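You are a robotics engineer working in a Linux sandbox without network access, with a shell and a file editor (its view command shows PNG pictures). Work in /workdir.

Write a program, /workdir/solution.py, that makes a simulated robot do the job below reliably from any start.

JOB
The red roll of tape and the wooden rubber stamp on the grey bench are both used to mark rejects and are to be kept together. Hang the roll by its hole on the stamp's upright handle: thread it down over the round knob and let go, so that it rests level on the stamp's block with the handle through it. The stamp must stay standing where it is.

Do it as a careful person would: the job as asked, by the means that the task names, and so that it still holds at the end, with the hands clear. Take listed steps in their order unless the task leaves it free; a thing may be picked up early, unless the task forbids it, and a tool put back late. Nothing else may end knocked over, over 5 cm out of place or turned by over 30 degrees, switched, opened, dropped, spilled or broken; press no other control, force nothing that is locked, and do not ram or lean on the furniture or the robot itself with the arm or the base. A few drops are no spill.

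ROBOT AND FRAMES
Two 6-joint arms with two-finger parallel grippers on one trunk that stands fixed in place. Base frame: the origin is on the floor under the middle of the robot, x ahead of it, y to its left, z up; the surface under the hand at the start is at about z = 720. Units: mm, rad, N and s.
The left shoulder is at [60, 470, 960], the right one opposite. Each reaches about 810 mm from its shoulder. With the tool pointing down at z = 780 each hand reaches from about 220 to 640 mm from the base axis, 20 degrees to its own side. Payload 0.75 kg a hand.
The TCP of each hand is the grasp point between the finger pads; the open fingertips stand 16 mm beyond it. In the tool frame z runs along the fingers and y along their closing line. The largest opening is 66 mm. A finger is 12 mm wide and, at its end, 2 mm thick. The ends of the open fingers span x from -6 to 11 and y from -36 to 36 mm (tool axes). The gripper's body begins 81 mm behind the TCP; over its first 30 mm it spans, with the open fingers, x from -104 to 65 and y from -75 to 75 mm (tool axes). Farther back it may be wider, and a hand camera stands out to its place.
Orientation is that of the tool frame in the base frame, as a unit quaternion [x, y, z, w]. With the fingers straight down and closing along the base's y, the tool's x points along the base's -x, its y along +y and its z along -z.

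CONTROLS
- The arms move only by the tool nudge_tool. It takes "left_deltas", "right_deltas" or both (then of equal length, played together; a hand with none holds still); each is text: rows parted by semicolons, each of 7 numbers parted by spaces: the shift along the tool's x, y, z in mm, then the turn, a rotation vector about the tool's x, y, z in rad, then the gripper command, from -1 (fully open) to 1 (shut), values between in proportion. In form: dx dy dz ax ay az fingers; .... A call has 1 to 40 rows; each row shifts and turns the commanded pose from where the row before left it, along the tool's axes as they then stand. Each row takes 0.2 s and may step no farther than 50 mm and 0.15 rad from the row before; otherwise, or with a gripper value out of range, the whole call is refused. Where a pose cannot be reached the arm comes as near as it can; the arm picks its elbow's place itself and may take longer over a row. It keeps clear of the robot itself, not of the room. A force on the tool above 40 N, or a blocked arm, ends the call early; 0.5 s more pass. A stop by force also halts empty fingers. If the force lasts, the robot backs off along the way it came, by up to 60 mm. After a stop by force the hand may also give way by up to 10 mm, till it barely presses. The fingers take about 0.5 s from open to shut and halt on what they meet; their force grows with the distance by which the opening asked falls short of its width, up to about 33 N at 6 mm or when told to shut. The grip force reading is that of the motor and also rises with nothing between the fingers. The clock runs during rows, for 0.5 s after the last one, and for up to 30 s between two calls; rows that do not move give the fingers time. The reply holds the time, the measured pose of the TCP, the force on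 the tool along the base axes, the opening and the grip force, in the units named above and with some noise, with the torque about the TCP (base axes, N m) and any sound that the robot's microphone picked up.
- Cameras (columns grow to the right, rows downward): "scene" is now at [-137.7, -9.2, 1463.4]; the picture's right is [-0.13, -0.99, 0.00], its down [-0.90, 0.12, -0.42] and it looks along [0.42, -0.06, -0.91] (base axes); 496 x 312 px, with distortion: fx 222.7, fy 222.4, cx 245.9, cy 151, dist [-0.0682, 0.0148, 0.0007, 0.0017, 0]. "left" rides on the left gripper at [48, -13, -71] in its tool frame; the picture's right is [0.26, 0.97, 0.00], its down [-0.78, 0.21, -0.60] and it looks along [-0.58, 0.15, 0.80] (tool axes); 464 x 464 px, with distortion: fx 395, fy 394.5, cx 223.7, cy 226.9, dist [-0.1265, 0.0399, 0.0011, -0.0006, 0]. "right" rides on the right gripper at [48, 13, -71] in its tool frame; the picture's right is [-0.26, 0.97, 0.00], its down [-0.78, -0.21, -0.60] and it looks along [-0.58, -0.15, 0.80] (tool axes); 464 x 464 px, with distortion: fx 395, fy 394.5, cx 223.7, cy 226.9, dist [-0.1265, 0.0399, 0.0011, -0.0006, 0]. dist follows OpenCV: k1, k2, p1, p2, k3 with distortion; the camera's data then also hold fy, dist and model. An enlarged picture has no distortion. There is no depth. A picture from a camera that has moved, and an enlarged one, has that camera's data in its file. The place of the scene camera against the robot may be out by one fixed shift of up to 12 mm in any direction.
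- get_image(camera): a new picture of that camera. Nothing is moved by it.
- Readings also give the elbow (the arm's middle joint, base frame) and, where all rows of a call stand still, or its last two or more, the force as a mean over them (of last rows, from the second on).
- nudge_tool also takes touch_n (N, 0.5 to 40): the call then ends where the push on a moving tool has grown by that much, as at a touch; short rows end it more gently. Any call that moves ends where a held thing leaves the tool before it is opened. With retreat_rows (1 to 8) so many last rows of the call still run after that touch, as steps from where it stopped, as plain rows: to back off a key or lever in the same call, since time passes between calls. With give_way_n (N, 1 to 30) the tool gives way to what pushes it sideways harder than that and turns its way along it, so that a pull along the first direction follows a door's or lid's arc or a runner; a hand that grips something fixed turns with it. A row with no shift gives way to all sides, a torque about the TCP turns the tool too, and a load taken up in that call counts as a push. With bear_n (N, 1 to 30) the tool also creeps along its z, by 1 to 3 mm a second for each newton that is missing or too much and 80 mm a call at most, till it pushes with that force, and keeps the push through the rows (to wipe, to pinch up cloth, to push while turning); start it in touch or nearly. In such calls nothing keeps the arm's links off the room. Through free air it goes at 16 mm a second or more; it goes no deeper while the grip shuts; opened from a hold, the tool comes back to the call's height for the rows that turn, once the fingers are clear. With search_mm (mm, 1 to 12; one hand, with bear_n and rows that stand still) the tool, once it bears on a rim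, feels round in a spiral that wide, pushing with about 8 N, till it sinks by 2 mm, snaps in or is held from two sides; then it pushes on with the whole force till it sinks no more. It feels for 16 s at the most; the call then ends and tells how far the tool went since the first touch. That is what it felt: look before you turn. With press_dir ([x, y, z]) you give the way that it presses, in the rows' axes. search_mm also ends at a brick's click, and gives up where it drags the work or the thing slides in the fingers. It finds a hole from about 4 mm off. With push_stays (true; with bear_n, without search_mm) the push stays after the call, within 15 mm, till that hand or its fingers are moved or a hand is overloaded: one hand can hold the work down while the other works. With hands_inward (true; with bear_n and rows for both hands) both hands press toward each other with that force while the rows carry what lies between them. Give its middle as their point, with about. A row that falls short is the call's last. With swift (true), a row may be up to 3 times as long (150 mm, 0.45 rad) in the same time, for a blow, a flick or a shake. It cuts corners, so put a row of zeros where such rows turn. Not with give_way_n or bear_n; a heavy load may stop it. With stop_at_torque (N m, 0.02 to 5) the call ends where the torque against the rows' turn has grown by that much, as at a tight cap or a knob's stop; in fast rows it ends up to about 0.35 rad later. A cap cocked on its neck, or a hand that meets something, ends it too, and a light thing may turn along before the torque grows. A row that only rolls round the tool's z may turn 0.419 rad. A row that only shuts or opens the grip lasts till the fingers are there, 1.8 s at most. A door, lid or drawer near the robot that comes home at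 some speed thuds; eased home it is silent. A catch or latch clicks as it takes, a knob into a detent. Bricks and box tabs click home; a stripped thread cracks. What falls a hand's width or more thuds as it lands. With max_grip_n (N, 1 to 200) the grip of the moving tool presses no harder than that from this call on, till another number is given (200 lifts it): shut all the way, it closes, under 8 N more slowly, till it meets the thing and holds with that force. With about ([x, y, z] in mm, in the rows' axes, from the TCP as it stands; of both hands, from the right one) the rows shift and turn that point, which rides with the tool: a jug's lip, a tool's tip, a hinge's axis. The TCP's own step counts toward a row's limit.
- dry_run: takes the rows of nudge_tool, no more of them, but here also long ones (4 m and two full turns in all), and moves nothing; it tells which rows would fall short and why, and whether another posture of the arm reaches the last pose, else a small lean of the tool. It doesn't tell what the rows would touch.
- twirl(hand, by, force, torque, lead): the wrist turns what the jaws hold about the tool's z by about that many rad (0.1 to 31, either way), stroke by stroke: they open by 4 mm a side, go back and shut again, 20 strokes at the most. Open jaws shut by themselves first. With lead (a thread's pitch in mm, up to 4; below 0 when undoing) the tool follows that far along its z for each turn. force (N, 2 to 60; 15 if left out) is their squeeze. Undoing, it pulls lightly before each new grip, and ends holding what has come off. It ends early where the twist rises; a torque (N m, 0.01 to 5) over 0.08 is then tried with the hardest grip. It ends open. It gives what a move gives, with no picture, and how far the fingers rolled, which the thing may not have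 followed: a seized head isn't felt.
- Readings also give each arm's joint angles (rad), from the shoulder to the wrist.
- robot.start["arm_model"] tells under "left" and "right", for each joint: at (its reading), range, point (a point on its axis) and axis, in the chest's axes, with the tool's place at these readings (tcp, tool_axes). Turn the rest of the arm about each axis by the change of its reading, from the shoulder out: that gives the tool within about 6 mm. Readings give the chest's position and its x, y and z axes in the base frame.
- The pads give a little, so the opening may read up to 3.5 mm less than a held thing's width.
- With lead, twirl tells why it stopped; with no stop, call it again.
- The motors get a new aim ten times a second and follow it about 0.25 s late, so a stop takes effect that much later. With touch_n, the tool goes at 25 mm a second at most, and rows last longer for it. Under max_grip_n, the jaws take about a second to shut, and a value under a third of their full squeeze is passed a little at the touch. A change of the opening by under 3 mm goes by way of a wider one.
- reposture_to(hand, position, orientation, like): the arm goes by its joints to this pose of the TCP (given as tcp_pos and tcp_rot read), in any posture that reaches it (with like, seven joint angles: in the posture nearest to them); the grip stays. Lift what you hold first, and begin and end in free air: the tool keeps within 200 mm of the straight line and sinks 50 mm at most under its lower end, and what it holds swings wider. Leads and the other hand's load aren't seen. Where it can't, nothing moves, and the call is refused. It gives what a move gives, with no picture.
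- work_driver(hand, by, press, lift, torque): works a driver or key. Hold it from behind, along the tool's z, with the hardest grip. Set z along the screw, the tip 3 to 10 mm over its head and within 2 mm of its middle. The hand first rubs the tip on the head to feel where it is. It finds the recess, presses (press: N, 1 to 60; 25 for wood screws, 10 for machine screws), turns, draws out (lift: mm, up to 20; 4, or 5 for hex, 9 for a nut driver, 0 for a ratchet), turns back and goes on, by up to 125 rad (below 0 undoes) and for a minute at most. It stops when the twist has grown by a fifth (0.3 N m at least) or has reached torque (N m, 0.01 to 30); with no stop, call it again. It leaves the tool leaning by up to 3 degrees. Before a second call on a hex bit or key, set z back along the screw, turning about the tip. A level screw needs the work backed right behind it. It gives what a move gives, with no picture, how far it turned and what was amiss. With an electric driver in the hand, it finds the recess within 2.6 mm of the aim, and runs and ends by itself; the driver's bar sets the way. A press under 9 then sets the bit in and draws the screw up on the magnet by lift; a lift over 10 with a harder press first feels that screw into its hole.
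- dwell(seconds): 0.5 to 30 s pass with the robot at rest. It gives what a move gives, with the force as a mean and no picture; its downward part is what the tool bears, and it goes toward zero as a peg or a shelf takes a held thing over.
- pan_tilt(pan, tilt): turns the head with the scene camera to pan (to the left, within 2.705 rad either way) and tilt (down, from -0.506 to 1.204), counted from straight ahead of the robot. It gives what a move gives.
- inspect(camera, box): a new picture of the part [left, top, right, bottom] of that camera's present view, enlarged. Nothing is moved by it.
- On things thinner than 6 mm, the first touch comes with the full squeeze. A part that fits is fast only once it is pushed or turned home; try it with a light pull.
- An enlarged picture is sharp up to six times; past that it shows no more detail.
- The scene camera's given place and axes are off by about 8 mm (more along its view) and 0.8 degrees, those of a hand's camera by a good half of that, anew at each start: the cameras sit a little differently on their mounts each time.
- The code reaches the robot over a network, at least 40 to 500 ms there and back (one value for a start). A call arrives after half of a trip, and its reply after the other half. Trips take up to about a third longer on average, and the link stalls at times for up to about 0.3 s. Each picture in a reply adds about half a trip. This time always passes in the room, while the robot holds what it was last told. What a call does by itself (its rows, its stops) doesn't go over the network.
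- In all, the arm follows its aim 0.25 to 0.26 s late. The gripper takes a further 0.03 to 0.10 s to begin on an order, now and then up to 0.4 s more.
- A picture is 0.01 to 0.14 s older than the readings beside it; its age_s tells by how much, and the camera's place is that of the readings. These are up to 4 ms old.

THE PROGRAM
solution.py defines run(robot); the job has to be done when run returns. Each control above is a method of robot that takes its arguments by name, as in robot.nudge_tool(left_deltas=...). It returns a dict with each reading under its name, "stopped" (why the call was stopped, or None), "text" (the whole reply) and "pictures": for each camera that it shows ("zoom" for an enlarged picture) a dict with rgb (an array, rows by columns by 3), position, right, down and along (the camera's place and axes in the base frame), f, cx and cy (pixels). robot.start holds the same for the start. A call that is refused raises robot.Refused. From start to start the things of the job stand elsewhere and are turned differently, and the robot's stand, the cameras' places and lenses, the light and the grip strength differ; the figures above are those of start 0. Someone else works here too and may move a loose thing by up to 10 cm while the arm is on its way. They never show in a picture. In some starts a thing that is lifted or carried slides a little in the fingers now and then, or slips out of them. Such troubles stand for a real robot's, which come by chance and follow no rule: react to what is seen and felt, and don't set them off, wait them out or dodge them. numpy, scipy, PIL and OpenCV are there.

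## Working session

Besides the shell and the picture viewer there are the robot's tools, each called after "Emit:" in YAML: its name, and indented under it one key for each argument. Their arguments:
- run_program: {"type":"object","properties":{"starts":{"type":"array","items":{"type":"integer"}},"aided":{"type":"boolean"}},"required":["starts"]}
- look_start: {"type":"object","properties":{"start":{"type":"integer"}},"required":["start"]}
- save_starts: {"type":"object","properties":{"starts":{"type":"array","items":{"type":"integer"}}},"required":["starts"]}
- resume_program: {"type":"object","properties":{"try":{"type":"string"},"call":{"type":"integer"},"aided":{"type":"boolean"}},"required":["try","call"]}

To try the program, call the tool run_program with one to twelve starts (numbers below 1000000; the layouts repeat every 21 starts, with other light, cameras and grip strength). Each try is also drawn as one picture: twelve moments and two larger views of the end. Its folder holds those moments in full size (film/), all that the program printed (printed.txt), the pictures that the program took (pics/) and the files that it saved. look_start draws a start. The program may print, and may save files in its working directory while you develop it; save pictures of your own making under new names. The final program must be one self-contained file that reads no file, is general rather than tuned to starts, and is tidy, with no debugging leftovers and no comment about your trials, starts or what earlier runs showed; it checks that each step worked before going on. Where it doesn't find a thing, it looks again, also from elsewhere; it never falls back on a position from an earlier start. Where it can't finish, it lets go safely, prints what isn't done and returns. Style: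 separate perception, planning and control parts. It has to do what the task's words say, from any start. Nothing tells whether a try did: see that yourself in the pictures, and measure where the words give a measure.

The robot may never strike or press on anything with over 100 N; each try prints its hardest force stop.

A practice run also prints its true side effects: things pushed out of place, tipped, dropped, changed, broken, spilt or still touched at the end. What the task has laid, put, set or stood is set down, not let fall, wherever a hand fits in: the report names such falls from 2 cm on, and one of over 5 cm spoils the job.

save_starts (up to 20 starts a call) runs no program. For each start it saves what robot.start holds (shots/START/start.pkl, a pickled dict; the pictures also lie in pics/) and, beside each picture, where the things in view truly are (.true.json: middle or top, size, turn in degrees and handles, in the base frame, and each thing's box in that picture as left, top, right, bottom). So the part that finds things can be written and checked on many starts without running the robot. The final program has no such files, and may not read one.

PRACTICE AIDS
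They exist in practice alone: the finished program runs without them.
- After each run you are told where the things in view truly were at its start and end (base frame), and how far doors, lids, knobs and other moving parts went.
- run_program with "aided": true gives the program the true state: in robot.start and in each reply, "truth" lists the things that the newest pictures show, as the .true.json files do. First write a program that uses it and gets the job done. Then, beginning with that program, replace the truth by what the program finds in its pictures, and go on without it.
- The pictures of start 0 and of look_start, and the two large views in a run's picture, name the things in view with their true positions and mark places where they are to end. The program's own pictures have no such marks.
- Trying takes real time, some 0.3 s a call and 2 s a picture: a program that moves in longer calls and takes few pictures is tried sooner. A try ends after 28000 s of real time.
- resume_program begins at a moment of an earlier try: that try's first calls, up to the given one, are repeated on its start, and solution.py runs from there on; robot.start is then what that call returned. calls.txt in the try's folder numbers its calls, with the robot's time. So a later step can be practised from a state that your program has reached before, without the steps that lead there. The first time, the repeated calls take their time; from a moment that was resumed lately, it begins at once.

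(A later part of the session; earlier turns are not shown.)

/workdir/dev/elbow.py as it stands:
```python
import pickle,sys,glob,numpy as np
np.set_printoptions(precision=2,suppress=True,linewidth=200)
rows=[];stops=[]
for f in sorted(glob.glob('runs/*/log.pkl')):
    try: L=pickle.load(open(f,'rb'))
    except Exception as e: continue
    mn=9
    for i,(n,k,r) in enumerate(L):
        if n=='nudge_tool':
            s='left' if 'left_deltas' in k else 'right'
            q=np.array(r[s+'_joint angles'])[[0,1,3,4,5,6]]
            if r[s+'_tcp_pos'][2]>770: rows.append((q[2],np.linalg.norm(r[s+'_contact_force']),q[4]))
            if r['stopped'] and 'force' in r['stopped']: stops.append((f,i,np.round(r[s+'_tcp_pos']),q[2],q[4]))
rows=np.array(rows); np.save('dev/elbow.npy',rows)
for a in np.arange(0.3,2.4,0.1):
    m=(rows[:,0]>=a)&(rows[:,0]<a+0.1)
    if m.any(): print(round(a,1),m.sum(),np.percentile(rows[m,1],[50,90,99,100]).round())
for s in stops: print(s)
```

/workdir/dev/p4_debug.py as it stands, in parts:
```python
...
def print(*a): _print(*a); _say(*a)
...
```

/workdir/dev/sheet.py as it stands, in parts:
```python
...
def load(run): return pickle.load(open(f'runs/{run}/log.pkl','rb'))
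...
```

```bash
cd /workdir; sed -i 's/    mn=9/    if len(L[0])!=3: continue/' dev/elbow.py; time python3 dev/elbow.py; cat dev/clut.py | head -20
```

```text
0.5 8 [24. 35. 36. 37.]
0.6 20 [31. 36. 37. 37.]
0.7 57 [29. 34. 36. 36.]
0.8 86 [12. 30. 34. 35.]
0.9 199 [10. 29. 33. 35.]
1.0 221 [10. 27. 31. 31.]
1.1 165 [10. 25. 28. 30.]
1.2 202 [12. 25. 27. 28.]
1.3 166 [ 9. 22. 24. 24.]
1.4 150 [10. 21. 24. 24.]
1.5 124 [ 9. 19. 21. 22.]
1.6 164 [10. 18. 20. 21.]
1.7 123 [10. 18. 20. 21.]
1.8 91 [11. 18. 19. 20.]
1.9 141 [10. 17. 18. 19.]
2.0 368 [14. 15. 16. 17.]
2.1 202 [10. 13. 16. 16.]
2.2 66 [ 7. 12. 14. 14.]
2.3 19 [ 7.  8. 12. 13.]
('runs/021_start41/log.pkl', 26, array([389.,  21., 838.]), np.float64(0.646), np.float64(1.449))
('runs/044_start20/log.pkl', 53, array([372.,  94., 857.]), np.float64(0.597), np.float64(1.225))
import sys,json,glob,pickle; sys.path.insert(0,'dev')
from final import *
from PIL import Image
def load(p):
    d=json.load(open(p[:-4]+'.json')); d['rgb']=np.array(Image.open(p).convert('RGB')); return d
def standing_clutter(view, roll, stamp):
    spots = box_corners(*[np.arange(-195, 196, 15)] * 2, (-BLOCK_HEIGHT,)) + stamp.p
    spots = spots[(apart(spots, stamp.p) > 60) & (apart(spots, stamp.p) < 195)]
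    for height in (0, 25, 50):
        behind = view.on_level(view.project(spots + height * UP), BENCH_Z)
        spots = spots[~bare_bench(view, behind, 10, roll)]
    return spots
if __name__=='__main__':
    tiles=[]
    for d in sorted(glob.glob('runs/03[12]_*'),key=lambda s:int(s.split('start')[1])%21):
        p=sorted(glob.glob(d+'/pics/*zoom*.png'))[0]; pic=load(p); v=View(pic)
        roll,st=locate(ROLL,v),locate(STAMP,v)
        if st is None: print(d,'no stamp'); continue
        c=standing_clutter(v,roll,st); im=pic['rgb'].copy()
        for q in v.project(c): cv2.circle(im,tuple(np.rint(q).astype(int)),1,(255,0,255),-1)
real	0m8.793s
user	0m0.918s
sys	0m7.716s
```

```bash
cd /workdir; cp solution.py dev/solution_run048.py; for p in p1_perception p2_planning p3_control; do cp dev/$p.py dev/${p%%_*}_v6.bak; done
```

```text
(no output)
```

Emit:
run_program:
  starts: [211,212,213,214,215,216,217,218,219,220]

```text
start 211: the program ran to its end; ended at 108 s after 82 calls; force stops 0; side effects: none; picture: runs/049_start211/film.png
truly, at the start (base frame, mm): roll of marking tape middle [326.0, -140.0, 729.0], turned -144.0 degrees; rubber stamp middle [314.0, -1.0, 759.0], turned -106.0 degrees; small white cup middle [514.0, 50.0, 759.0], turned -90.0 degrees; lid middle [614.0, 210.0, 930.0], turned -70.0 degrees; test button middle [492.0, -340.0, 772.0], slid to -0.0 (shut 0.0, open 4.0); flash button middle [492.0, -390.0, 772.0], slid to -0.0 (shut 0.0, open 4.0); battery pack middle [554.0, -50.0, 731.0], turned -80.0 degrees; water bottle middle [614.0, 210.0, 826.0], turned -70.0 degrees; circuit board middle [514.0, -170.0, 729.0], turned -86.0 degrees; tester lid clamp middle [571.0, -518.0, 817.0], turned to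 90.0 degrees (shut 0.0, open 90.0); tester lid middle [628.0, -420.0, 800.0], turned to -0.0 degrees (shut 0.0, open 100.0); aluminium plate middle [504.0, 320.0, 721.0], turned -96.0 degrees; hex key middle [589.0, -210.0, 722.0], turned -85.0 degrees; battery pack middle [684.0, 15.0, 731.0], turned -95.0 degrees; sprung pin bed middle [630.0, -420.0, 768.0], slid to -0.0 (shut 0.0, open 1.0)
truly, at the end (base frame, mm): roll of marking tape middle [315.0, 1.0, 746.0], turned -150.0 degrees; rubber stamp middle [314.0, -1.0, 759.0], turned -106.0 degrees; flash button middle [492.0, -390.0, 772.0], slid to -0.0 (shut 0.0, open 4.0); test button middle [492.0, -340.0, 772.0], slid to -0.0 (shut 0.0, open 4.0); inspect button middle [550.0, 470.0, 787.0], slid to -0.0 (shut 0.0, open 4.0); aluminium plate middle [504.0, 320.0, 721.0], turned -96.0 degrees; tester lid clamp middle [571.0, -518.0, 817.0], turned to 90.0 degrees (shut 0.0, open 90.0); lid middle [614.0, 210.0, 930.0], turned -70.0 degrees; engrave button middle [550.0, 550.0, 787.0], slid to -0.0 (shut 0.0, open 4.0); tester lid middle [628.0, -420.0, 800.0], turned to -0.0 degrees (shut 0.0, open 100.0); reset button middle [630.0, 445.0, 787.0], slid to -0.0 (shut 0.0, open 4.0); sprung pin bed middle [630.0, -420.0, 768.0], slid to -0.0 (shut 0.0, open 1.0); circuit board middle [514.0, -170.0, 729.0], turned -86.0 degrees; water bottle middle [614.0, 210.0, 826.0], turned -70.0 degrees; aluminium plate middle [604.0, 340.0, 721.0], turned -82.0 degrees; hex key middle [589.0, -210.0, 722.0], turned -85.0 degrees
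truly, parts that move: test button slides from 0 (shut) to 4 (open) mm: -0 at the start, -0 to -0 on the way, -0 at the end; flash button slides from 0 (shut) to 4 (open) mm: -0 at the start, -0 to -0 on the way, -0 at the end; tester lid clamp turns from 0 (shut) to 90 (open) degrees: 90 at the start, 90 to 90 on the way, 90 at the end; tester lid turns from 0 (shut) to 100 (open) degrees: -0 at the start, -0 to -0 on the way, -0 at the end; sprung pin bed slides from 0 (shut) to 1 (open) mm: -0 at the start, -0 to -0 on the way, -0 at the end; inspect button slides from 0 (shut) to 4 (open) mm: -0 at the start, -0 to -0 on the way, -0 at the end; reset button slides from 0 (shut) to 4 (open) mm: -0 at the start, -0 to -0 on the way, -0 at the end; engrave button slides from 0 (shut) to 4 (open) mm: -0 at the start, -0 to -0 on the way, -0 at the end
Setback: the roll has moved.
Done: the roll rests level on the stamp's block, with the handle through it.

start 212: the program ran to its end; ended at 76 s after 53 calls; force stops 0; side effects: none; picture: runs/049_start212/film.png
truly, at the start (base frame, mm): roll of marking tape middle [373.0, -54.0, 729.0], turned -114.0 degrees; rubber stamp middle [396.0, 122.0, 759.0], turned -27.0 degrees; lid middle [580.0, 178.0, 930.0], turned -70.0 degrees; small white cup middle [480.0, 18.0, 759.0], turned -90.0 degrees; circuit board middle [480.0, -202.0, 729.0], turned -86.0 degrees; battery pack middle [520.0, -82.0, 731.0], turned -80.0 degrees; hex key middle [555.0, -242.0, 722.0], turned -85.0 degrees; water bottle middle [580.0, 178.0, 826.0], turned -70.0 degrees; aluminium plate middle [470.0, 288.0, 721.0], turned -96.0 degrees
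truly, at the end (base frame, mm): roll of marking tape middle [395.0, 121.0, 746.0], turned -82.0 degrees; rubber stamp middle [396.0, 122.0, 759.0], turned -27.0 degrees; flash button middle [492.0, -390.0, 772.0], slid to -0.0 (shut 0.0, open 4.0); test button middle [492.0, -340.0, 772.0], slid to -0.0 (shut 0.0, open 4.0); aluminium plate middle [470.0, 288.0, 721.0], turned -96.0 degrees; inspect button middle [550.0, 470.0, 787.0], slid to -0.0 (shut 0.0, open 4.0); lid middle [580.0, 178.0, 930.0], turned -70.0 degrees; tester lid clamp middle [571.0, -518.0, 817.0], turned to 90.0 degrees (shut 0.0, open 90.0); circuit board middle [480.0, -202.0, 729.0], turned -86.0 degrees; tester lid middle [628.0, -420.0, 800.0], turned to -0.0 degrees (shut 0.0, open 100.0); water bottle middle [580.0, 178.0, 826.0], turned -70.0 degrees; aluminium plate middle [570.0, 308.0, 721.0], turned -82.0 degrees; hex key middle [555.0, -242.0, 722.0], turned -85.0 degrees; reset button middle [630.0, 445.0, 787.0], slid to -0.0 (shut 0.0, open 4.0); sprung pin bed middle [630.0, -420.0, 768.0], slid to -0.0 (shut 0.0, open 1.0); battery pack middle [520.0, -82.0, 731.0], turned -80.0 degrees
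truly, parts that move: inspect button slides from 0 (shut) to 4 (open) mm: -0 at the start, -0 to -0 on the way, -0 at the end; engrave button slides from 0 (shut) to 4 (open) mm: -0 at the start, -0 to -0 on the way, -0 at the end; reset button slides from 0 (shut) to 4 (open) mm: -0 at the start, -0 to -0 on the way, -0 at the end; main switch turns from 0 (shut) to 90 (open) degrees: 0 at the start, 0 to 0 on the way, 0 at the end; tester lid clamp turns from 0 (shut) to 90 (open) degrees: 90 at the start, 90 to 90 on the way, 90 at the end; tester lid turns from 0 (shut) to 100 (open) degrees: -0 at the start, -0 to -0 on the way, -0 at the end; sprung pin bed slides from 0 (shut) to 1 (open) mm: -0 at the start, -0 to -0 on the way, -0 at the end; flash button slides from 0 (shut) to 4 (open) mm: -0 at the start, -0 to -0 on the way, -0 at the end
Done: the roll rests level on the stamp's block, with the handle through it.

start 213: the program ran to its end; ended at 192 s after 143 calls; force stops 0; side effects: none; picture: runs/049_start213/film.png
truly, at the start (base frame, mm): roll of marking tape middle [343.0, -173.0, 729.0], turned -92.0 degrees; rubber stamp middle [357.0, 215.0, 759.0], turned -56.0 degrees; lid middle [621.0, 260.0, 930.0], turned -70.0 degrees; test button middle [492.0, -290.0, 772.0], slid to -0.0 (shut 0.0, open 4.0); circuit board middle [521.0, -120.0, 729.0], turned -86.0 degrees; flash button middle [492.0, -340.0, 772.0], slid to -0.0 (shut 0.0, open 4.0); small white cup middle [521.0, 100.0, 759.0], turned -90.0 degrees; battery pack middle [561.0, 0.0, 731.0], turned -80.0 degrees; hex key middle [596.0, -160.0, 722.0], turned -85.0 degrees; water bottle middle [621.0, 260.0, 826.0], turned -70.0 degrees
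truly, at the end (base frame, mm): roll of marking tape middle [357.0, 215.0, 746.0], turned 160.0 degrees; rubber stamp middle [357.0, 215.0, 759.0], turned -56.0 degrees; flash button middle [492.0, -340.0, 772.0], slid to -0.0 (shut 0.0, open 4.0); test button middle [492.0, -290.0, 772.0], slid to -0.0 (shut 0.0, open 4.0); lid middle [621.0, 260.0, 930.0], turned -70.0 degrees; tester lid clamp middle [571.0, -468.0, 817.0], turned to 90.0 degrees (shut 0.0, open 90.0); aluminium plate middle [511.0, 370.0, 721.0], turned -96.0 degrees; water bottle middle [621.0, 260.0, 826.0], turned -70.0 degrees; tester lid middle [628.0, -370.0, 800.0], turned to -0.0 degrees (shut 0.0, open 100.0); sprung pin bed middle [630.0, -370.0, 768.0], slid to -0.0 (shut 0.0, open 1.0); aluminium plate middle [611.0, 390.0, 721.0], turned -82.0 degrees; small white cup middle [521.0, 100.0, 759.0], turned -90.0 degrees; circuit board middle [521.0, -120.0, 729.0], turned -86.0 degrees; hex key middle [596.0, -160.0, 722.0], turned -85.0 degrees; main switch middle [550.0, 700.0, 791.0], turned to 0.0 degrees (shut 0.0, open 90.0)
truly, parts that move: test button slides from 0 (shut) to 4 (open) mm: -0 at the start, -0 to -0 on the way, -0 at the end; flash button slides from 0 (shut) to 4 (open) mm: -0 at the start, -0 to -0 on the way, -0 at the end; inspect button slides from 0 (shut) to 4 (open) mm: -0 at the start, -0 to -0 on the way, -0 at the end; engrave button slides from 0 (shut) to 4 (open) mm: -0 at the start, -0 to -0 on the way, -0 at the end; main switch turns from 0 (shut) to 90 (open) degrees: 0 at the start, 0 to 0 on the way, 0 at the end; tester lid clamp turns from 0 (shut) to 90 (open) degrees: 90 at the start, 90 to 90 on the way, 90 at the end; tester lid turns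 from 0 (shut) to 100 (open) degrees: -0 at the start, -0 to -0 on the way, -0 at the end; sprung pin bed slides from 0 (shut) to 1 (open) mm: -0 at the start, -0 to -0 on the way, -0 at the end
Setback: the roll has moved.
Setback: the right arm did not get there (stopped in row 8 (right hand): the held thing left the tool; the commanded pose is now the measured one).
Setback: the roll is not in the fingers.
Done: the roll rests level on the stamp's block, with the handle through it.

start 214: the program ran to its end; ended at 73 s after 53 calls; force stops 0; side effects: none; picture: runs/049_start214/film.png
truly, at the start (base frame, mm): roll of marking tape middle [412.0, -255.0, 729.0], turned 168.0 degrees; rubber stamp middle [457.0, 82.0, 759.0], turned -31.0 degrees; small white cup middle [593.0, 0.0, 759.0], turned -90.0 degrees; circuit board middle [593.0, -220.0, 729.0], turned -86.0 degrees; water bottle middle [693.0, 160.0, 826.0], turned -70.0 degrees; aluminium plate middle [583.0, 270.0, 721.0], turned -96.0 degrees; test button middle [642.0, -390.0, 772.0], slid to -0.0 (shut 0.0, open 4.0); battery pack middle [633.0, -100.0, 731.0], turned -80.0 degrees; hex key middle [668.0, -260.0, 722.0], turned -85.0 degrees; flash button middle [642.0, -440.0, 772.0], slid to -0.0 (shut 0.0, open 4.0)
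truly, at the end (base frame, mm): roll of marking tape middle [459.0, 82.0, 746.0], turned -164.0 degrees; rubber stamp middle [457.0, 82.0, 759.0], turned -31.0 degrees; test button middle [642.0, -390.0, 772.0], slid to -0.0 (shut 0.0, open 4.0); aluminium plate middle [583.0, 270.0, 721.0], turned -96.0 degrees; flash button middle [642.0, -440.0, 772.0], slid to -0.0 (shut 0.0, open 4.0); circuit board middle [593.0, -220.0, 729.0], turned -86.0 degrees; inspect button middle [700.0, 420.0, 787.0], slid to -0.0 (shut 0.0, open 4.0); lid middle [693.0, 160.0, 930.0], turned -70.0 degrees; hex key middle [668.0, -260.0, 722.0], turned -85.0 degrees; engrave button middle [700.0, 500.0, 787.0], slid to -0.0 (shut 0.0, open 4.0)
truly, parts that move: test button slides from 0 (shut) to 4 (open) mm: -0 at the start, -0 to -0 on the way, -0 at the end; flash button slides from 0 (shut) to 4 (open) mm: -0 at the start, -0 to -0 on the way, -0 at the end; inspect button slides from 0 (shut) to 4 (open) mm: -0 at the start, -0 to -0 on the way, -0 at the end; engrave button slides from 0 (shut) to 4 (open) mm: -0 at the start, -0 to -0 on the way, -0 at the end; tester lid turns from 0 (shut) to 100 (open) degrees: -0 at the start, -0 to -0 on the way, -0 at the end; tester lid clamp turns from 0 (shut) to 90 (open) degrees: 90 at the start, 90 to 90 on the way, 90 at the end; sprung pin bed slides from 0 (shut) to 1 (open) mm: -0 at the start, -0 to -0 on the way, -0 at the end
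Done: the roll rests level on the stamp's block, with the handle through it.

start 215: the program ran to its end; ended at 228 s after 133 calls; force stops 0; side effects: none; picture: runs/049_start215/film.png
truly, at the start (base frame, mm): roll of marking tape middle [237.0, -131.0, 729.0], turned 17.0 degrees; rubber stamp middle [307.0, 89.0, 759.0], turned -119.0 degrees; lid middle [609.0, 210.0, 930.0], turned -70.0 degrees; circuit board middle [509.0, -170.0, 729.0], turned -86.0 degrees; test button middle [492.0, -340.0, 772.0], slid to -0.0 (shut 0.0, open 4.0); small white cup middle [509.0, 50.0, 759.0], turned -90.0 degrees; battery pack middle [549.0, -50.0, 731.0], turned -80.0 degrees; water bottle middle [609.0, 210.0, 826.0], turned -70.0 degrees; flash button middle [492.0, -390.0, 772.0], slid to -0.0 (shut 0.0, open 4.0); hex key middle [584.0, -210.0, 722.0], turned -85.0 degrees; aluminium plate middle [499.0, 320.0, 721.0], turned -96.0 degrees
truly, at the end (base frame, mm): roll of marking tape middle [307.0, 88.0, 746.0], turned -148.0 degrees; rubber stamp middle [307.0, 89.0, 759.0], turned -119.0 degrees; flash button middle [492.0, -390.0, 772.0], slid to -0.0 (shut 0.0, open 4.0); test button middle [492.0, -340.0, 772.0], slid to -0.0 (shut 0.0, open 4.0); inspect button middle [550.0, 470.0, 787.0], slid to -0.0 (shut 0.0, open 4.0); aluminium plate middle [499.0, 320.0, 721.0], turned -96.0 degrees; lid middle [609.0, 210.0, 930.0], turned -70.0 degrees; tester lid clamp middle [571.0, -518.0, 817.0], turned to 90.0 degrees (shut 0.0, open 90.0); engrave button middle [550.0, 550.0, 787.0], slid to -0.0 (shut 0.0, open 4.0); tester lid middle [628.0, -420.0, 800.0], turned to -0.0 degrees (shut 0.0, open 100.0); reset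 button middle [630.0, 445.0, 787.0], slid to -0.0 (shut 0.0, open 4.0); water bottle middle [609.0, 210.0, 826.0], turned -70.0 degrees; sprung pin bed middle [630.0, -420.0, 768.0], slid to -0.0 (shut 0.0, open 1.0); circuit board middle [509.0, -170.0, 729.0], turned -86.0 degrees; aluminium plate middle [599.0, 340.0, 721.0], turned -82.0 degrees; hex key middle [584.0, -210.0, 722.0], turned -85.0 degrees
truly, parts that move: test button slides from 0 (shut) to 4 (open) mm: -0 at the start, -0 to -0 on the way, -0 at the end; flash button slides from 0 (shut) to 4 (open) mm: -0 at the start, -0 to -0 on the way, -0 at the end; inspect button slides from 0 (shut) to 4 (open) mm: -0 at the start, -0 to -0 on the way, -0 at the end; engrave button slides from 0 (shut) to 4 (open) mm: -0 at the start, -0 to -0 on the way, -0 at the end; reset button slides from 0 (shut) to 4 (open) mm: -0 at the start, -0 to -0 on the way, -0 at the end; tester lid clamp turns from 0 (shut) to 90 (open) degrees: 90 at the start, 90 to 90 on the way, 90 at the end; tester lid turns from 0 (shut) to 100 (open) degrees: -0 at the start, -0 to -0 on the way, -0 at the end; sprung pin bed slides from 0 (shut) to 1 (open) mm: -0 at the start, -0 to -0 on the way, -0 at the end
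Setback: the roll has moved.
Done: the roll rests level on the stamp's block, with the handle through it.

start 216: the program ran to its end; ended at 75 s after 53 calls; force stops 0; side effects: none; picture: runs/049_start216/film.png
truly, at the start (base frame, mm): roll of marking tape middle [387.0, -22.0, 729.0], turned -63.0 degrees; rubber stamp middle [288.0, 145.0, 759.0], turned -73.0 degrees; circuit board middle [521.0, -120.0, 729.0], turned -86.0 degrees; test button middle [492.0, -290.0, 772.0], slid to -0.0 (shut 0.0, open 4.0); small white cup middle [521.0, 100.0, 759.0], turned -90.0 degrees; battery pack middle [561.0, 0.0, 731.0], turned -80.0 degrees; lid middle [621.0, 260.0, 930.0], turned -70.0 degrees; flash button middle [492.0, -340.0, 772.0], slid to -0.0 (shut 0.0, open 4.0); hex key middle [596.0, -160.0, 722.0], turned -85.0 degrees; water bottle middle [621.0, 260.0, 826.0], turned -70.0 degrees
truly, at the end (base frame, mm): roll of marking tape middle [287.0, 144.0, 746.0], turned 172.0 degrees; rubber stamp middle [288.0, 145.0, 759.0], turned -73.0 degrees; flash button middle [492.0, -340.0, 772.0], slid to -0.0 (shut 0.0, open 4.0); test button middle [492.0, -290.0, 772.0], slid to -0.0 (shut 0.0, open 4.0); tester lid clamp middle [571.0, -468.0, 817.0], turned to 90.0 degrees (shut 0.0, open 90.0); lid middle [621.0, 260.0, 930.0], turned -70.0 degrees; aluminium plate middle [511.0, 370.0, 721.0], turned -96.0 degrees; tester lid middle [628.0, -370.0, 800.0], turned to -0.0 degrees (shut 0.0, open 100.0); water bottle middle [621.0, 260.0, 826.0], turned -70.0 degrees; sprung pin bed middle [630.0, -370.0, 768.0], slid to -0.0 (shut 0.0, open 1.0); reset button middle [630.0, 495.0, 787.0], slid to -0.0 (shut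 0.0, open 4.0); aluminium plate middle [611.0, 390.0, 721.0], turned -82.0 degrees; small white cup middle [521.0, 100.0, 759.0], turned -90.0 degrees; circuit board middle [521.0, -120.0, 729.0], turned -86.0 degrees; hex key middle [596.0, -160.0, 722.0], turned -85.0 degrees; main switch middle [550.0, 700.0, 791.0], turned to 0.0 degrees (shut 0.0, open 90.0)
truly, parts that move: test button slides from 0 (shut) to 4 (open) mm: -0 at the start, -0 to -0 on the way, -0 at the end; flash button slides from 0 (shut) to 4 (open) mm: -0 at the start, -0 to -0 on the way, -0 at the end; inspect button slides from 0 (shut) to 4 (open) mm: -0 at the start, -0 to -0 on the way, -0 at the end; engrave button slides from 0 (shut) to 4 (open) mm: -0 at the start, -0 to -0 on the way, -0 at the end; reset button slides from 0 (shut) to 4 (open) mm: -0 at the start, -0 to -0 on the way, -0 at the end; main switch turns from 0 (shut) to 90 (open) degrees: 0 at the start, 0 to 0 on the way, 0 at the end; tester lid clamp turns from 0 (shut) to 90 (open) degrees: 90 at the start, 90 to 90 on the way, 90 at the end; tester lid turns from 0 (shut) to 100 (open) degrees: -0 at the start, -0 to -0 on the way, -0 at the end
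Done: the roll rests level on the stamp's block, with the handle through it.

start 217: the program ran to its end; ended at 78 s after 53 calls; force stops 0; side effects: none; picture: runs/049_start217/film.png
truly, at the start (base frame, mm): roll of marking tape middle [317.0, -187.0, 729.0], turned 126.0 degrees; rubber stamp middle [273.0, 80.0, 759.0], turned 1.0 degrees; lid middle [538.0, 210.0, 930.0], turned -70.0 degrees; small white cup middle [438.0, 50.0, 759.0], turned -90.0 degrees; water bottle middle [538.0, 210.0, 826.0], turned -70.0 degrees; battery pack middle [478.0, -50.0, 731.0], turned -80.0 degrees; test button middle [492.0, -340.0, 772.0], slid to -0.0 (shut 0.0, open 4.0); circuit board middle [438.0, -170.0, 729.0], turned -86.0 degrees; battery pack middle [608.0, 15.0, 731.0], turned -95.0 degrees; flash button middle [492.0, -390.0, 772.0], slid to -0.0 (shut 0.0, open 4.0); aluminium plate middle [428.0, 320.0, 721.0], turned -96.0 degrees; hex key middle [513.0, -210.0, 722.0], turned -85.0 degrees; circuit board middle [678.0, 100.0, 729.0], turned 3.0 degrees; aluminium plate middle [528.0, 340.0, 721.0], turned -82.0 degrees; kitchen scale tare button middle [662.0, 235.0, 739.0], slid to -0.0 (shut 0.0, open 2.0); tester lid middle [628.0, -420.0, 800.0], turned to -0.0 degrees (shut 0.0, open 100.0)
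truly, at the end (base frame, mm): roll of marking tape middle [275.0, 76.0, 746.0], turned -173.0 degrees; rubber stamp middle [273.0, 80.0, 759.0], turned 1.0 degrees; flash button middle [492.0, -390.0, 772.0], slid to -0.0 (shut 0.0, open 4.0); lid middle [538.0, 210.0, 930.0], turned -70.0 degrees; test button middle [492.0, -340.0, 772.0], slid to -0.0 (shut 0.0, open 4.0); aluminium plate middle [428.0, 320.0, 721.0], turned -96.0 degrees; inspect button middle [550.0, 470.0, 787.0], slid to -0.0 (shut 0.0, open 4.0); water bottle middle [538.0, 210.0, 826.0], turned -70.0 degrees; tester lid clamp middle [571.0, -518.0, 817.0], turned to 90.0 degrees (shut 0.0, open 90.0); aluminium plate middle [528.0, 340.0, 721.0], turned -82.0 degrees; engrave button middle [550.0, 550.0, 787.0], slid to -0.0 (shut 0.0, open 4.0); circuit board middle [438.0, -170.0, 729.0], turned -86.0 degrees; hex key middle [513.0, -210.0, 722.0], turned -85.0 degrees; tester lid middle [628.0, -420.0, 800.0], turned to -0.0 degrees (shut 0.0, open 100.0); reset button middle [630.0, 445.0, 787.0], slid to -0.0 (shut 0.0, open 4.0); sprung pin bed middle [630.0, -420.0, 768.0], slid to -0.0 (shut 0.0, open 1.0)
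truly, parts that move: test button slides from 0 (shut) to 4 (open) mm: -0 at the start, -0 to -0 on the way, -0 at the end; flash button slides from 0 (shut) to 4 (open) mm: -0 at the start, -0 to -0 on the way, -0 at the end; kitchen scale tare button slides from 0 (shut) to 2 (open) mm: -0 at the start, -0 to -0 on the way, -0 at the end; tester lid turns from 0 (shut) to 100 (open) degrees: -0 at the start, -0 to -0 on the way, -0 at the end; inspect button slides from 0 (shut) to 4 (open) mm: -0 at the start, -0 to -0 on the way, -0 at the end; tester lid clamp turns from 0 (shut) to 90 (open) degrees: 90 at the start, 90 to 90 on the way, 90 at the end; sprung pin bed slides from 0 (shut) to 1 (open) mm: -0 at the start, -0 to -0 on the way, -0 at the end; engrave button slides from 0 (shut) to 4 (open) mm: -0 at the start, -0 to -0 on the way, -0 at the end
Done: the roll rests level on the stamp's block, with the handle through it.

start 218: the program ran to its end; ended at 121 s after 89 calls; force stops 0; side effects: none; picture: runs/049_start218/film.png
truly, at the start (base frame, mm): roll of marking tape middle [248.0, -205.0, 729.0], turned -162.0 degrees; rubber stamp middle [333.0, 123.0, 759.0], turned 61.0 degrees; lid middle [543.0, 210.0, 930.0], turned -70.0 degrees; small white cup middle [443.0, 50.0, 759.0], turned -90.0 degrees; water bottle middle [543.0, 210.0, 826.0], turned -70.0 degrees; battery pack middle [483.0, -50.0, 731.0], turned -80.0 degrees; circuit board middle [443.0, -170.0, 729.0], turned -86.0 degrees; aluminium plate middle [433.0, 320.0, 721.0], turned -96.0 degrees; test button middle [492.0, -340.0, 772.0], slid to -0.0 (shut 0.0, open 4.0); hex key middle [518.0, -210.0, 722.0], turned -85.0 degrees;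 battery pack middle [613.0, 15.0, 731.0], turned -95.0 degrees; flash button middle [492.0, -390.0, 772.0], slid to -0.0 (shut 0.0, open 4.0); aluminium plate middle [533.0, 340.0, 721.0], turned -82.0 degrees; circuit board middle [683.0, 100.0, 729.0], turned 3.0 degrees
truly, at the end (base frame, mm): roll of marking tape middle [334.0, 122.0, 746.0], turned 62.0 degrees; rubber stamp middle [333.0, 123.0, 759.0], turned 61.0 degrees; flash button middle [492.0, -390.0, 772.0], slid to -0.0 (shut 0.0, open 4.0); lid middle [543.0, 210.0, 930.0], turned -70.0 degrees; test button middle [492.0, -340.0, 772.0], slid to -0.0 (shut 0.0, open 4.0); aluminium plate middle [433.0, 320.0, 721.0], turned -96.0 degrees; inspect button middle [550.0, 470.0, 787.0], slid to -0.0 (shut 0.0, open 4.0); water bottle middle [543.0, 210.0, 826.0], turned -70.0 degrees; tester lid clamp middle [571.0, -518.0, 817.0], turned to 90.0 degrees (shut 0.0, open 90.0); aluminium plate middle [533.0, 340.0, 721.0], turned -82.0 degrees; engrave button middle [550.0, 550.0, 787.0], slid to -0.0 (shut 0.0, open 4.0); circuit board middle [443.0, -170.0, 729.0], turned -86.0 degrees; tester lid middle [628.0, -420.0, 800.0], turned to -0.0 degrees (shut 0.0, open 100.0); hex key middle [518.0, -210.0, 722.0], turned -85.0 degrees; reset button middle [630.0, 445.0, 787.0], slid to -0.0 (shut 0.0, open 4.0); sprung pin bed middle [630.0, -420.0, 768.0], slid to -0.0 (shut 0.0, open 1.0)
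truly, parts that move: test button slides from 0 (shut) to 4 (open) mm: -0 at the start, -0 to -0 on the way, -0 at the end; flash button slides from 0 (shut) to 4 (open) mm: -0 at the start, -0 to -0 on the way, -0 at the end; inspect button slides from 0 (shut) to 4 (open) mm: -0 at the start, -0 to -0 on the way, -0 at the end; engrave button slides from 0 (shut) to 4 (open) mm: -0 at the start, -0 to -0 on the way, -0 at the end; reset button slides from 0 (shut) to 4 (open) mm: -0 at the start, -0 to -0 on the way, -0 at the end; main switch turns from 0 (shut) to 90 (open) degrees: 0 at the start, 0 to 0 on the way, 0 at the end; tester lid clamp turns from 0 (shut) to 90 (open) degrees: 90 at the start, 90 to 90 on the way, 90 at the end; tester lid turns from 0 (shut) to 100 (open) degrees: -0 at the start, -0 to -0 on the way, -0 at the end
Done: the roll rests level on the stamp's block, with the handle through it.

start 219: the program ran to its end; ended at 164 s after 109 calls; force stops 0; side effects: none; picture: runs/049_start219/film.png
truly, at the start (base frame, mm): roll of marking tape middle [303.0, -152.0, 729.0], turned -114.0 degrees; rubber stamp middle [404.0, 98.0, 759.0], turned 49.0 degrees; lid middle [672.0, 210.0, 930.0], turned -70.0 degrees; small white cup middle [572.0, 50.0, 759.0], turned -90.0 degrees; test button middle [542.0, -340.0, 772.0], slid to -0.0 (shut 0.0, open 4.0); circuit board middle [572.0, -170.0, 729.0], turned -86.0 degrees; water bottle middle [672.0, 210.0, 826.0], turned -70.0 degrees; flash button middle [542.0, -390.0, 772.0], slid to -0.0 (shut 0.0, open 4.0); battery pack middle [612.0, -50.0, 731.0], turned -80.0 degrees
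truly, at the end (base frame, mm): roll of marking tape middle [402.0, 100.0, 746.0], turned -126.0 degrees; rubber stamp middle [404.0, 98.0, 759.0], turned 49.0 degrees; flash button middle [542.0, -390.0, 772.0], slid to -0.0 (shut 0.0, open 4.0); test button middle [542.0, -340.0, 772.0], slid to -0.0 (shut 0.0, open 4.0); inspect button middle [600.0, 470.0, 787.0], slid to -0.0 (shut 0.0, open 4.0); aluminium plate middle [562.0, 320.0, 721.0], turned -96.0 degrees; tester lid clamp middle [621.0, -518.0, 817.0], turned to 90.0 degrees (shut 0.0, open 90.0); lid middle [672.0, 210.0, 930.0], turned -70.0 degrees; tester lid middle [678.0, -420.0, 800.0], turned to -0.0 degrees (shut 0.0, open 100.0); circuit board middle [572.0, -170.0, 729.0], turned -86.0 degrees; reset button middle [680.0, 445.0, 787.0], slid to -0.0 (shut 0.0, open 4.0); sprung pin bed middle [680.0, -420.0, 768.0], slid to -0.0 (shut 0.0, open 1.0); water bottle middle [672.0, 210.0, 826.0], turned -70.0 degrees; aluminium plate middle [662.0, 340.0, 721.0], turned -82.0 degrees; hex key middle [647.0, -210.0, 722.0], turned -85.0 degrees
truly, parts that move: test button slides from 0 (shut) to 4 (open) mm: -0 at the start, -0 to -0 on the way, -0 at the end; flash button slides from 0 (shut) to 4 (open) mm: -0 at the start, -0 to -0 on the way, -0 at the end; inspect button slides from 0 (shut) to 4 (open) mm: -0 at the start, -0 to -0 on the way, -0 at the end; engrave button slides from 0 (shut) to 4 (open) mm: -0 at the start, -0 to -0 on the way, -0 at the end; reset button slides from 0 (shut) to 4 (open) mm: -0 at the start, -0 to -0 on the way, -0 at the end; main switch turns from 0 (shut) to 90 (open) degrees: 0 at the start, 0 to 0 on the way, 0 at the end; tester lid clamp turns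 from 0 (shut) to 90 (open) degrees: 90 at the start, 90 to 90 on the way, 90 at the end; tester lid turns from 0 (shut) to 100 (open) degrees: -0 at the start, -0 to -0 on the way, -0 at the end
Setback: the roll has moved.
Done: the roll rests level on the stamp's block, with the handle through it.

start 220: the program ran to its end; ended at 83 s after 59 calls; force stops 0; side effects: none; picture: runs/049_start220/film.png
truly, at the start (base frame, mm): roll of marking tape middle [329.0, -176.0, 729.0], turned 140.0 degrees; rubber stamp middle [273.0, 81.0, 759.0], turned -124.0 degrees; test button middle [492.0, -290.0, 772.0], slid to -0.0 (shut 0.0, open 4.0); flash button middle [492.0, -340.0, 772.0], slid to -0.0 (shut 0.0, open 4.0); circuit board middle [522.0, -120.0, 729.0], turned -86.0 degrees; small white cup middle [522.0, 100.0, 759.0], turned -90.0 degrees; tester lid middle [628.0, -370.0, 800.0], turned to -0.0 degrees (shut 0.0, open 100.0); tester lid clamp middle [571.0, -468.0, 817.0], turned to 90.0 degrees (shut 0.0, open 90.0); hex key middle [597.0, -160.0, 722.0], turned -85.0 degrees; lid middle [622.0, 260.0, 930.0], turned -70.0 degrees; sprung pin bed middle [630.0, -370.0, 768.0], slid to -0.0 (shut 0.0, open 1.0); battery pack middle [562.0, 0.0, 731.0], turned -80.0 degrees
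truly, at the end (base frame, mm): roll of marking tape middle [274.0, 78.0, 746.0], turned -125.0 degrees; rubber stamp middle [273.0, 81.0, 759.0], turned -124.0 degrees; flash button middle [492.0, -340.0, 772.0], slid to -0.0 (shut 0.0, open 4.0); test button middle [492.0, -290.0, 772.0], slid to -0.0 (shut 0.0, open 4.0); tester lid clamp middle [571.0, -468.0, 817.0], turned to 90.0 degrees (shut 0.0, open 90.0); lid middle [622.0, 260.0, 930.0], turned -70.0 degrees; aluminium plate middle [512.0, 370.0, 721.0], turned -96.0 degrees; tester lid middle [628.0, -370.0, 800.0], turned to -0.0 degrees (shut 0.0, open 100.0); water bottle middle [622.0, 260.0, 826.0], turned -70.0 degrees; sprung pin bed middle [630.0, -370.0, 768.0], slid to -0.0 (shut 0.0, open 1.0); reset button middle [630.0, 495.0, 787.0], slid to -0.0 (shut 0.0, open 4.0); aluminium plate middle [612.0, 390.0, 721.0], turned -82.0 degrees; circuit board middle [522.0, -120.0, 729.0], turned -86.0 degrees; small white cup middle [522.0, 100.0, 759.0], turned -90.0 degrees; hex key middle [597.0, -160.0, 722.0], turned -85.0 degrees; main switch middle [550.0, 700.0, 791.0], turned to 0.0 degrees (shut 0.0, open 90.0)
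truly, parts that move: test button slides from 0 (shut) to 4 (open) mm: -0 at the start, -0 to -0 on the way, -0 at the end; flash button slides from 0 (shut) to 4 (open) mm: -0 at the start, -0 to -0 on the way, -0 at the end; tester lid turns from 0 (shut) to 100 (open) degrees: -0 at the start, -0 to -0 on the way, -0 at the end; tester lid clamp turns from 0 (shut) to 90 (open) degrees: 90 at the start, 90 to 90 on the way, 90 at the end; sprung pin bed slides from 0 (shut) to 1 (open) mm: -0 at the start, -0 to -0 on the way, -0 at the end; inspect button slides from 0 (shut) to 4 (open) mm: -0 at the start, -0 to -0 on the way, -0 at the end; engrave button slides from 0 (shut) to 4 (open) mm: -0 at the start, -0 to -0 on the way, -0 at the end; reset button slides from 0 (shut) to 4 (open) mm: -0 at the start, -0 to -0 on the way, -0 at the end
Done: the roll rests level on the stamp's block, with the handle through it.
```

```bash
cd /workdir; python3 - <<'E'
from PIL import Image
a=Image.open('runs/048_start204/film.png').crop((0,0,1280,600)); b=Image.open('runs/049_start213/film.png').crop((0,0,1280,600))
im=Image.new('RGB',(1280,1200)); im.paste(a,(0,0)); im.paste(b,(0,600)); im.save('pics/t.png')
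E
for r in 048_start204 049_start213; do echo $r; python3 - <<E
import json,glob,numpy as np
print([ (f.split('/')[-1][:-5], np.round(json.load(open(f))['position']).astype(int).tolist()) for f in sorted(glob.glob('runs/$r/pics/*.json')) if 'scene' not in f and 'zoom' not in f])
E
done
```

```text
048_start204
[('000_left', [285, 242, 1176]), ('000_right', [304, -34, 1091]), ('009_left', [206, -46, 910]), ('014_left', [240, -75, 885]), ('016_left', [241, -77, 859]), ('018_left', [240, -77, 838]), ('021_left', [238, -77, 824]), ('023_left', [239, -79, 815]), ('027_left', [238, -78, 832]), ('042_left', [197, -94, 915]), ('047_left', [241, -40, 886]), ('050_left', [241, -38, 854]), ('064_left', [260, -96, 912]), ('068_left', [280, -46, 887]), ('071_left', [279, -46, 857]), ('073_left', [277, -47, 839]), ('075_left', [278, -47, 825]), ('078_left', [276, -45, 810]), ('081_left', [276, -45, 827]), ('086_left', [418, 220, 937]), ('089_left', [462, 196, 908]), ('092_left', [462, 198, 893]), ('094_left', [462, 198, 884]), ('096_left', [462, 198, 868]), ('099_left', [462, 199, 854]), ('101_left', [462, 199, 841]), ('103_left', [462, 200, 830]), ('105_left', [460, 199, 819]), ('117_left', [470, 230, 923])]
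049_start213
[('000_left', [261, 162, 1177]), ('000_right', [280, -120, 1132]), ('011_right', [328, -74, 916]), ('016_right', [306, -145, 882]), ('019_right', [307, -143, 856]), ('035_right', [226, -262, 922]), ('041_right', [247, -234, 885]), ('043_right', [246, -234, 859]), ('045_right', [244, -234, 840]), ('048_right', [244, -234, 826]), ('050_right', [243, -234, 815]), ('054_right', [245, -232, 835]), ('056_right', [247, -230, 919]), ('068_right', [235, -118, 914]), ('073_right', [235, -196, 881]), ('076_right', [237, -192, 855]), ('078_right', [236, -194, 837]), ('080_right', [238, -192, 824]), ('083_right', [236, -192, 811]), ('086_right', [238, -191, 832]), ('090_right', [276, 17, 906]), ('092_right', [272, 23, 845]), ('095_right', [272, 23, 822]), ('109_left', [293, -82, 910]), ('113_left', [277, -11, 889]), ('116_left', [278, -14, 862]), ('118_left', [278, -12, 841]), ('120_left', [278, -14, 828]), ('122_left', [278, -14, 816]), ('126_left', [278, -15, 833]), ('130_left', [317, 258, 948]), ('133_left', [377, 281, 916]), ('135_left', [378, 280, 903]), ('137_left', [368, 281, 886]), ('140_left', [371, 284, 910]), ('142_left', [370, 284, 901]), ('144_left', [371, 285, 888]), ('146_left', [370, 285, 870]), ('148_left', [373, 283, 859]), ('151_left', [372, 282, 848]), ('153_left', [371, 282, 835]), ('155_left', [371, 283, 823]), ('166_left', [336, 300, 919])]
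```

View /workdir/pics/t.png

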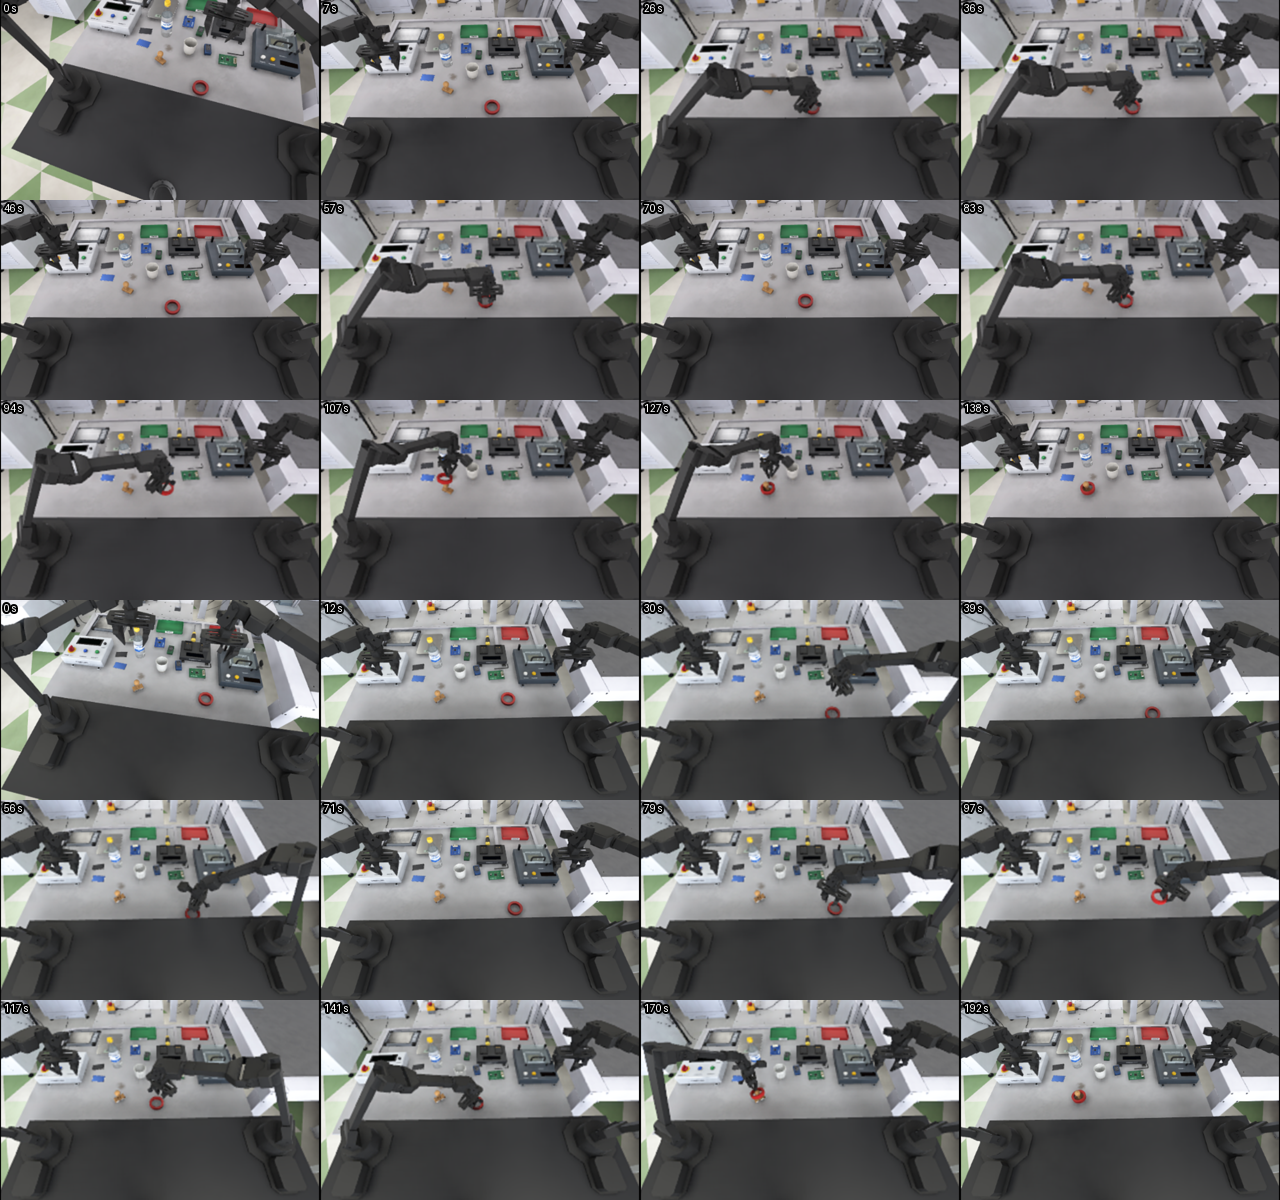

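```bash
cd /workdir; cat runs/048_start204/printed.txt; sed -n 18,48p runs/048_start204/calls.txt | tr '\n' ';'; ls runs/048_start204/pics | grep png | tr '\n' ' '; python3 - <<'E'
from PIL import Image
fs=['runs/048_start204/pics/%s_left.png'%k for k in ('023','027','042','047','050','064')]
im=Image.new('RGB',(464*3,464*2))
for i,f in enumerate(fs): im.paste(Image.open(f),(464*(i%3),464*(i//3)))
im.resize((1044,696)).save('pics/t.png')
E
```

```text
Setback: the left arm did not get there (stopped in row 1 (left hand): the held thing left the tool; the commanded pose is now the measured one).
Setback: the roll has moved.
Done: the roll rests level on the stamp's block, with the handle through it.
18 27.2 s nudge_tool;19 27.2 s get_image;20 28.8 s nudge_tool;21 30.6 s nudge_tool;22 30.7 s get_image;23 31.7 s nudge_tool;24 32.9 s nudge_tool;25 34.0 s nudge_tool;26 35.6 s nudge_tool;27 37.8 s nudge_tool;28 39.4 s nudge_tool;29 41.0 s nudge_tool;30 44.6 s nudge_tool;31 45.7 s pan_tilt;32 45.8 s get_image;33 45.9 s inspect;34 50.5 s nudge_tool;35 50.6 s get_image;36 52.4 s nudge_tool;37 54.0 s nudge_tool;38 55.4 s nudge_tool;39 55.5 s get_image;40 57.4 s nudge_tool;41 57.5 s get_image;42 59.0 s nudge_tool;43 60.4 s nudge_tool;44 62.0 s nudge_tool;45 64.2 s nudge_tool;46 65.5 s nudge_tool;47 69.2 s nudge_tool;48 70.3 s pan_tilt;000_left.png 000_right.png 000_scene.png 005_scene.png 006_zoom.png 009_left.png 014_left.png 016_left.png 018_left.png 021_left.png 023_left.png 027_left.png 039_scene.png 040_zoom.png 042_left.png 047_left.png 050_left.png 060_scene.png 061_zoom.png 064_left.png 068_left.png 071_left.png 073_left.png 075_left.png 078_left.png 081_left.png 086_left.png 089_left.png 092_left.png 094_left.png 096_left.png 099_left.png 101_left.png 103_left.png 105_left.png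 117_left.png 
```

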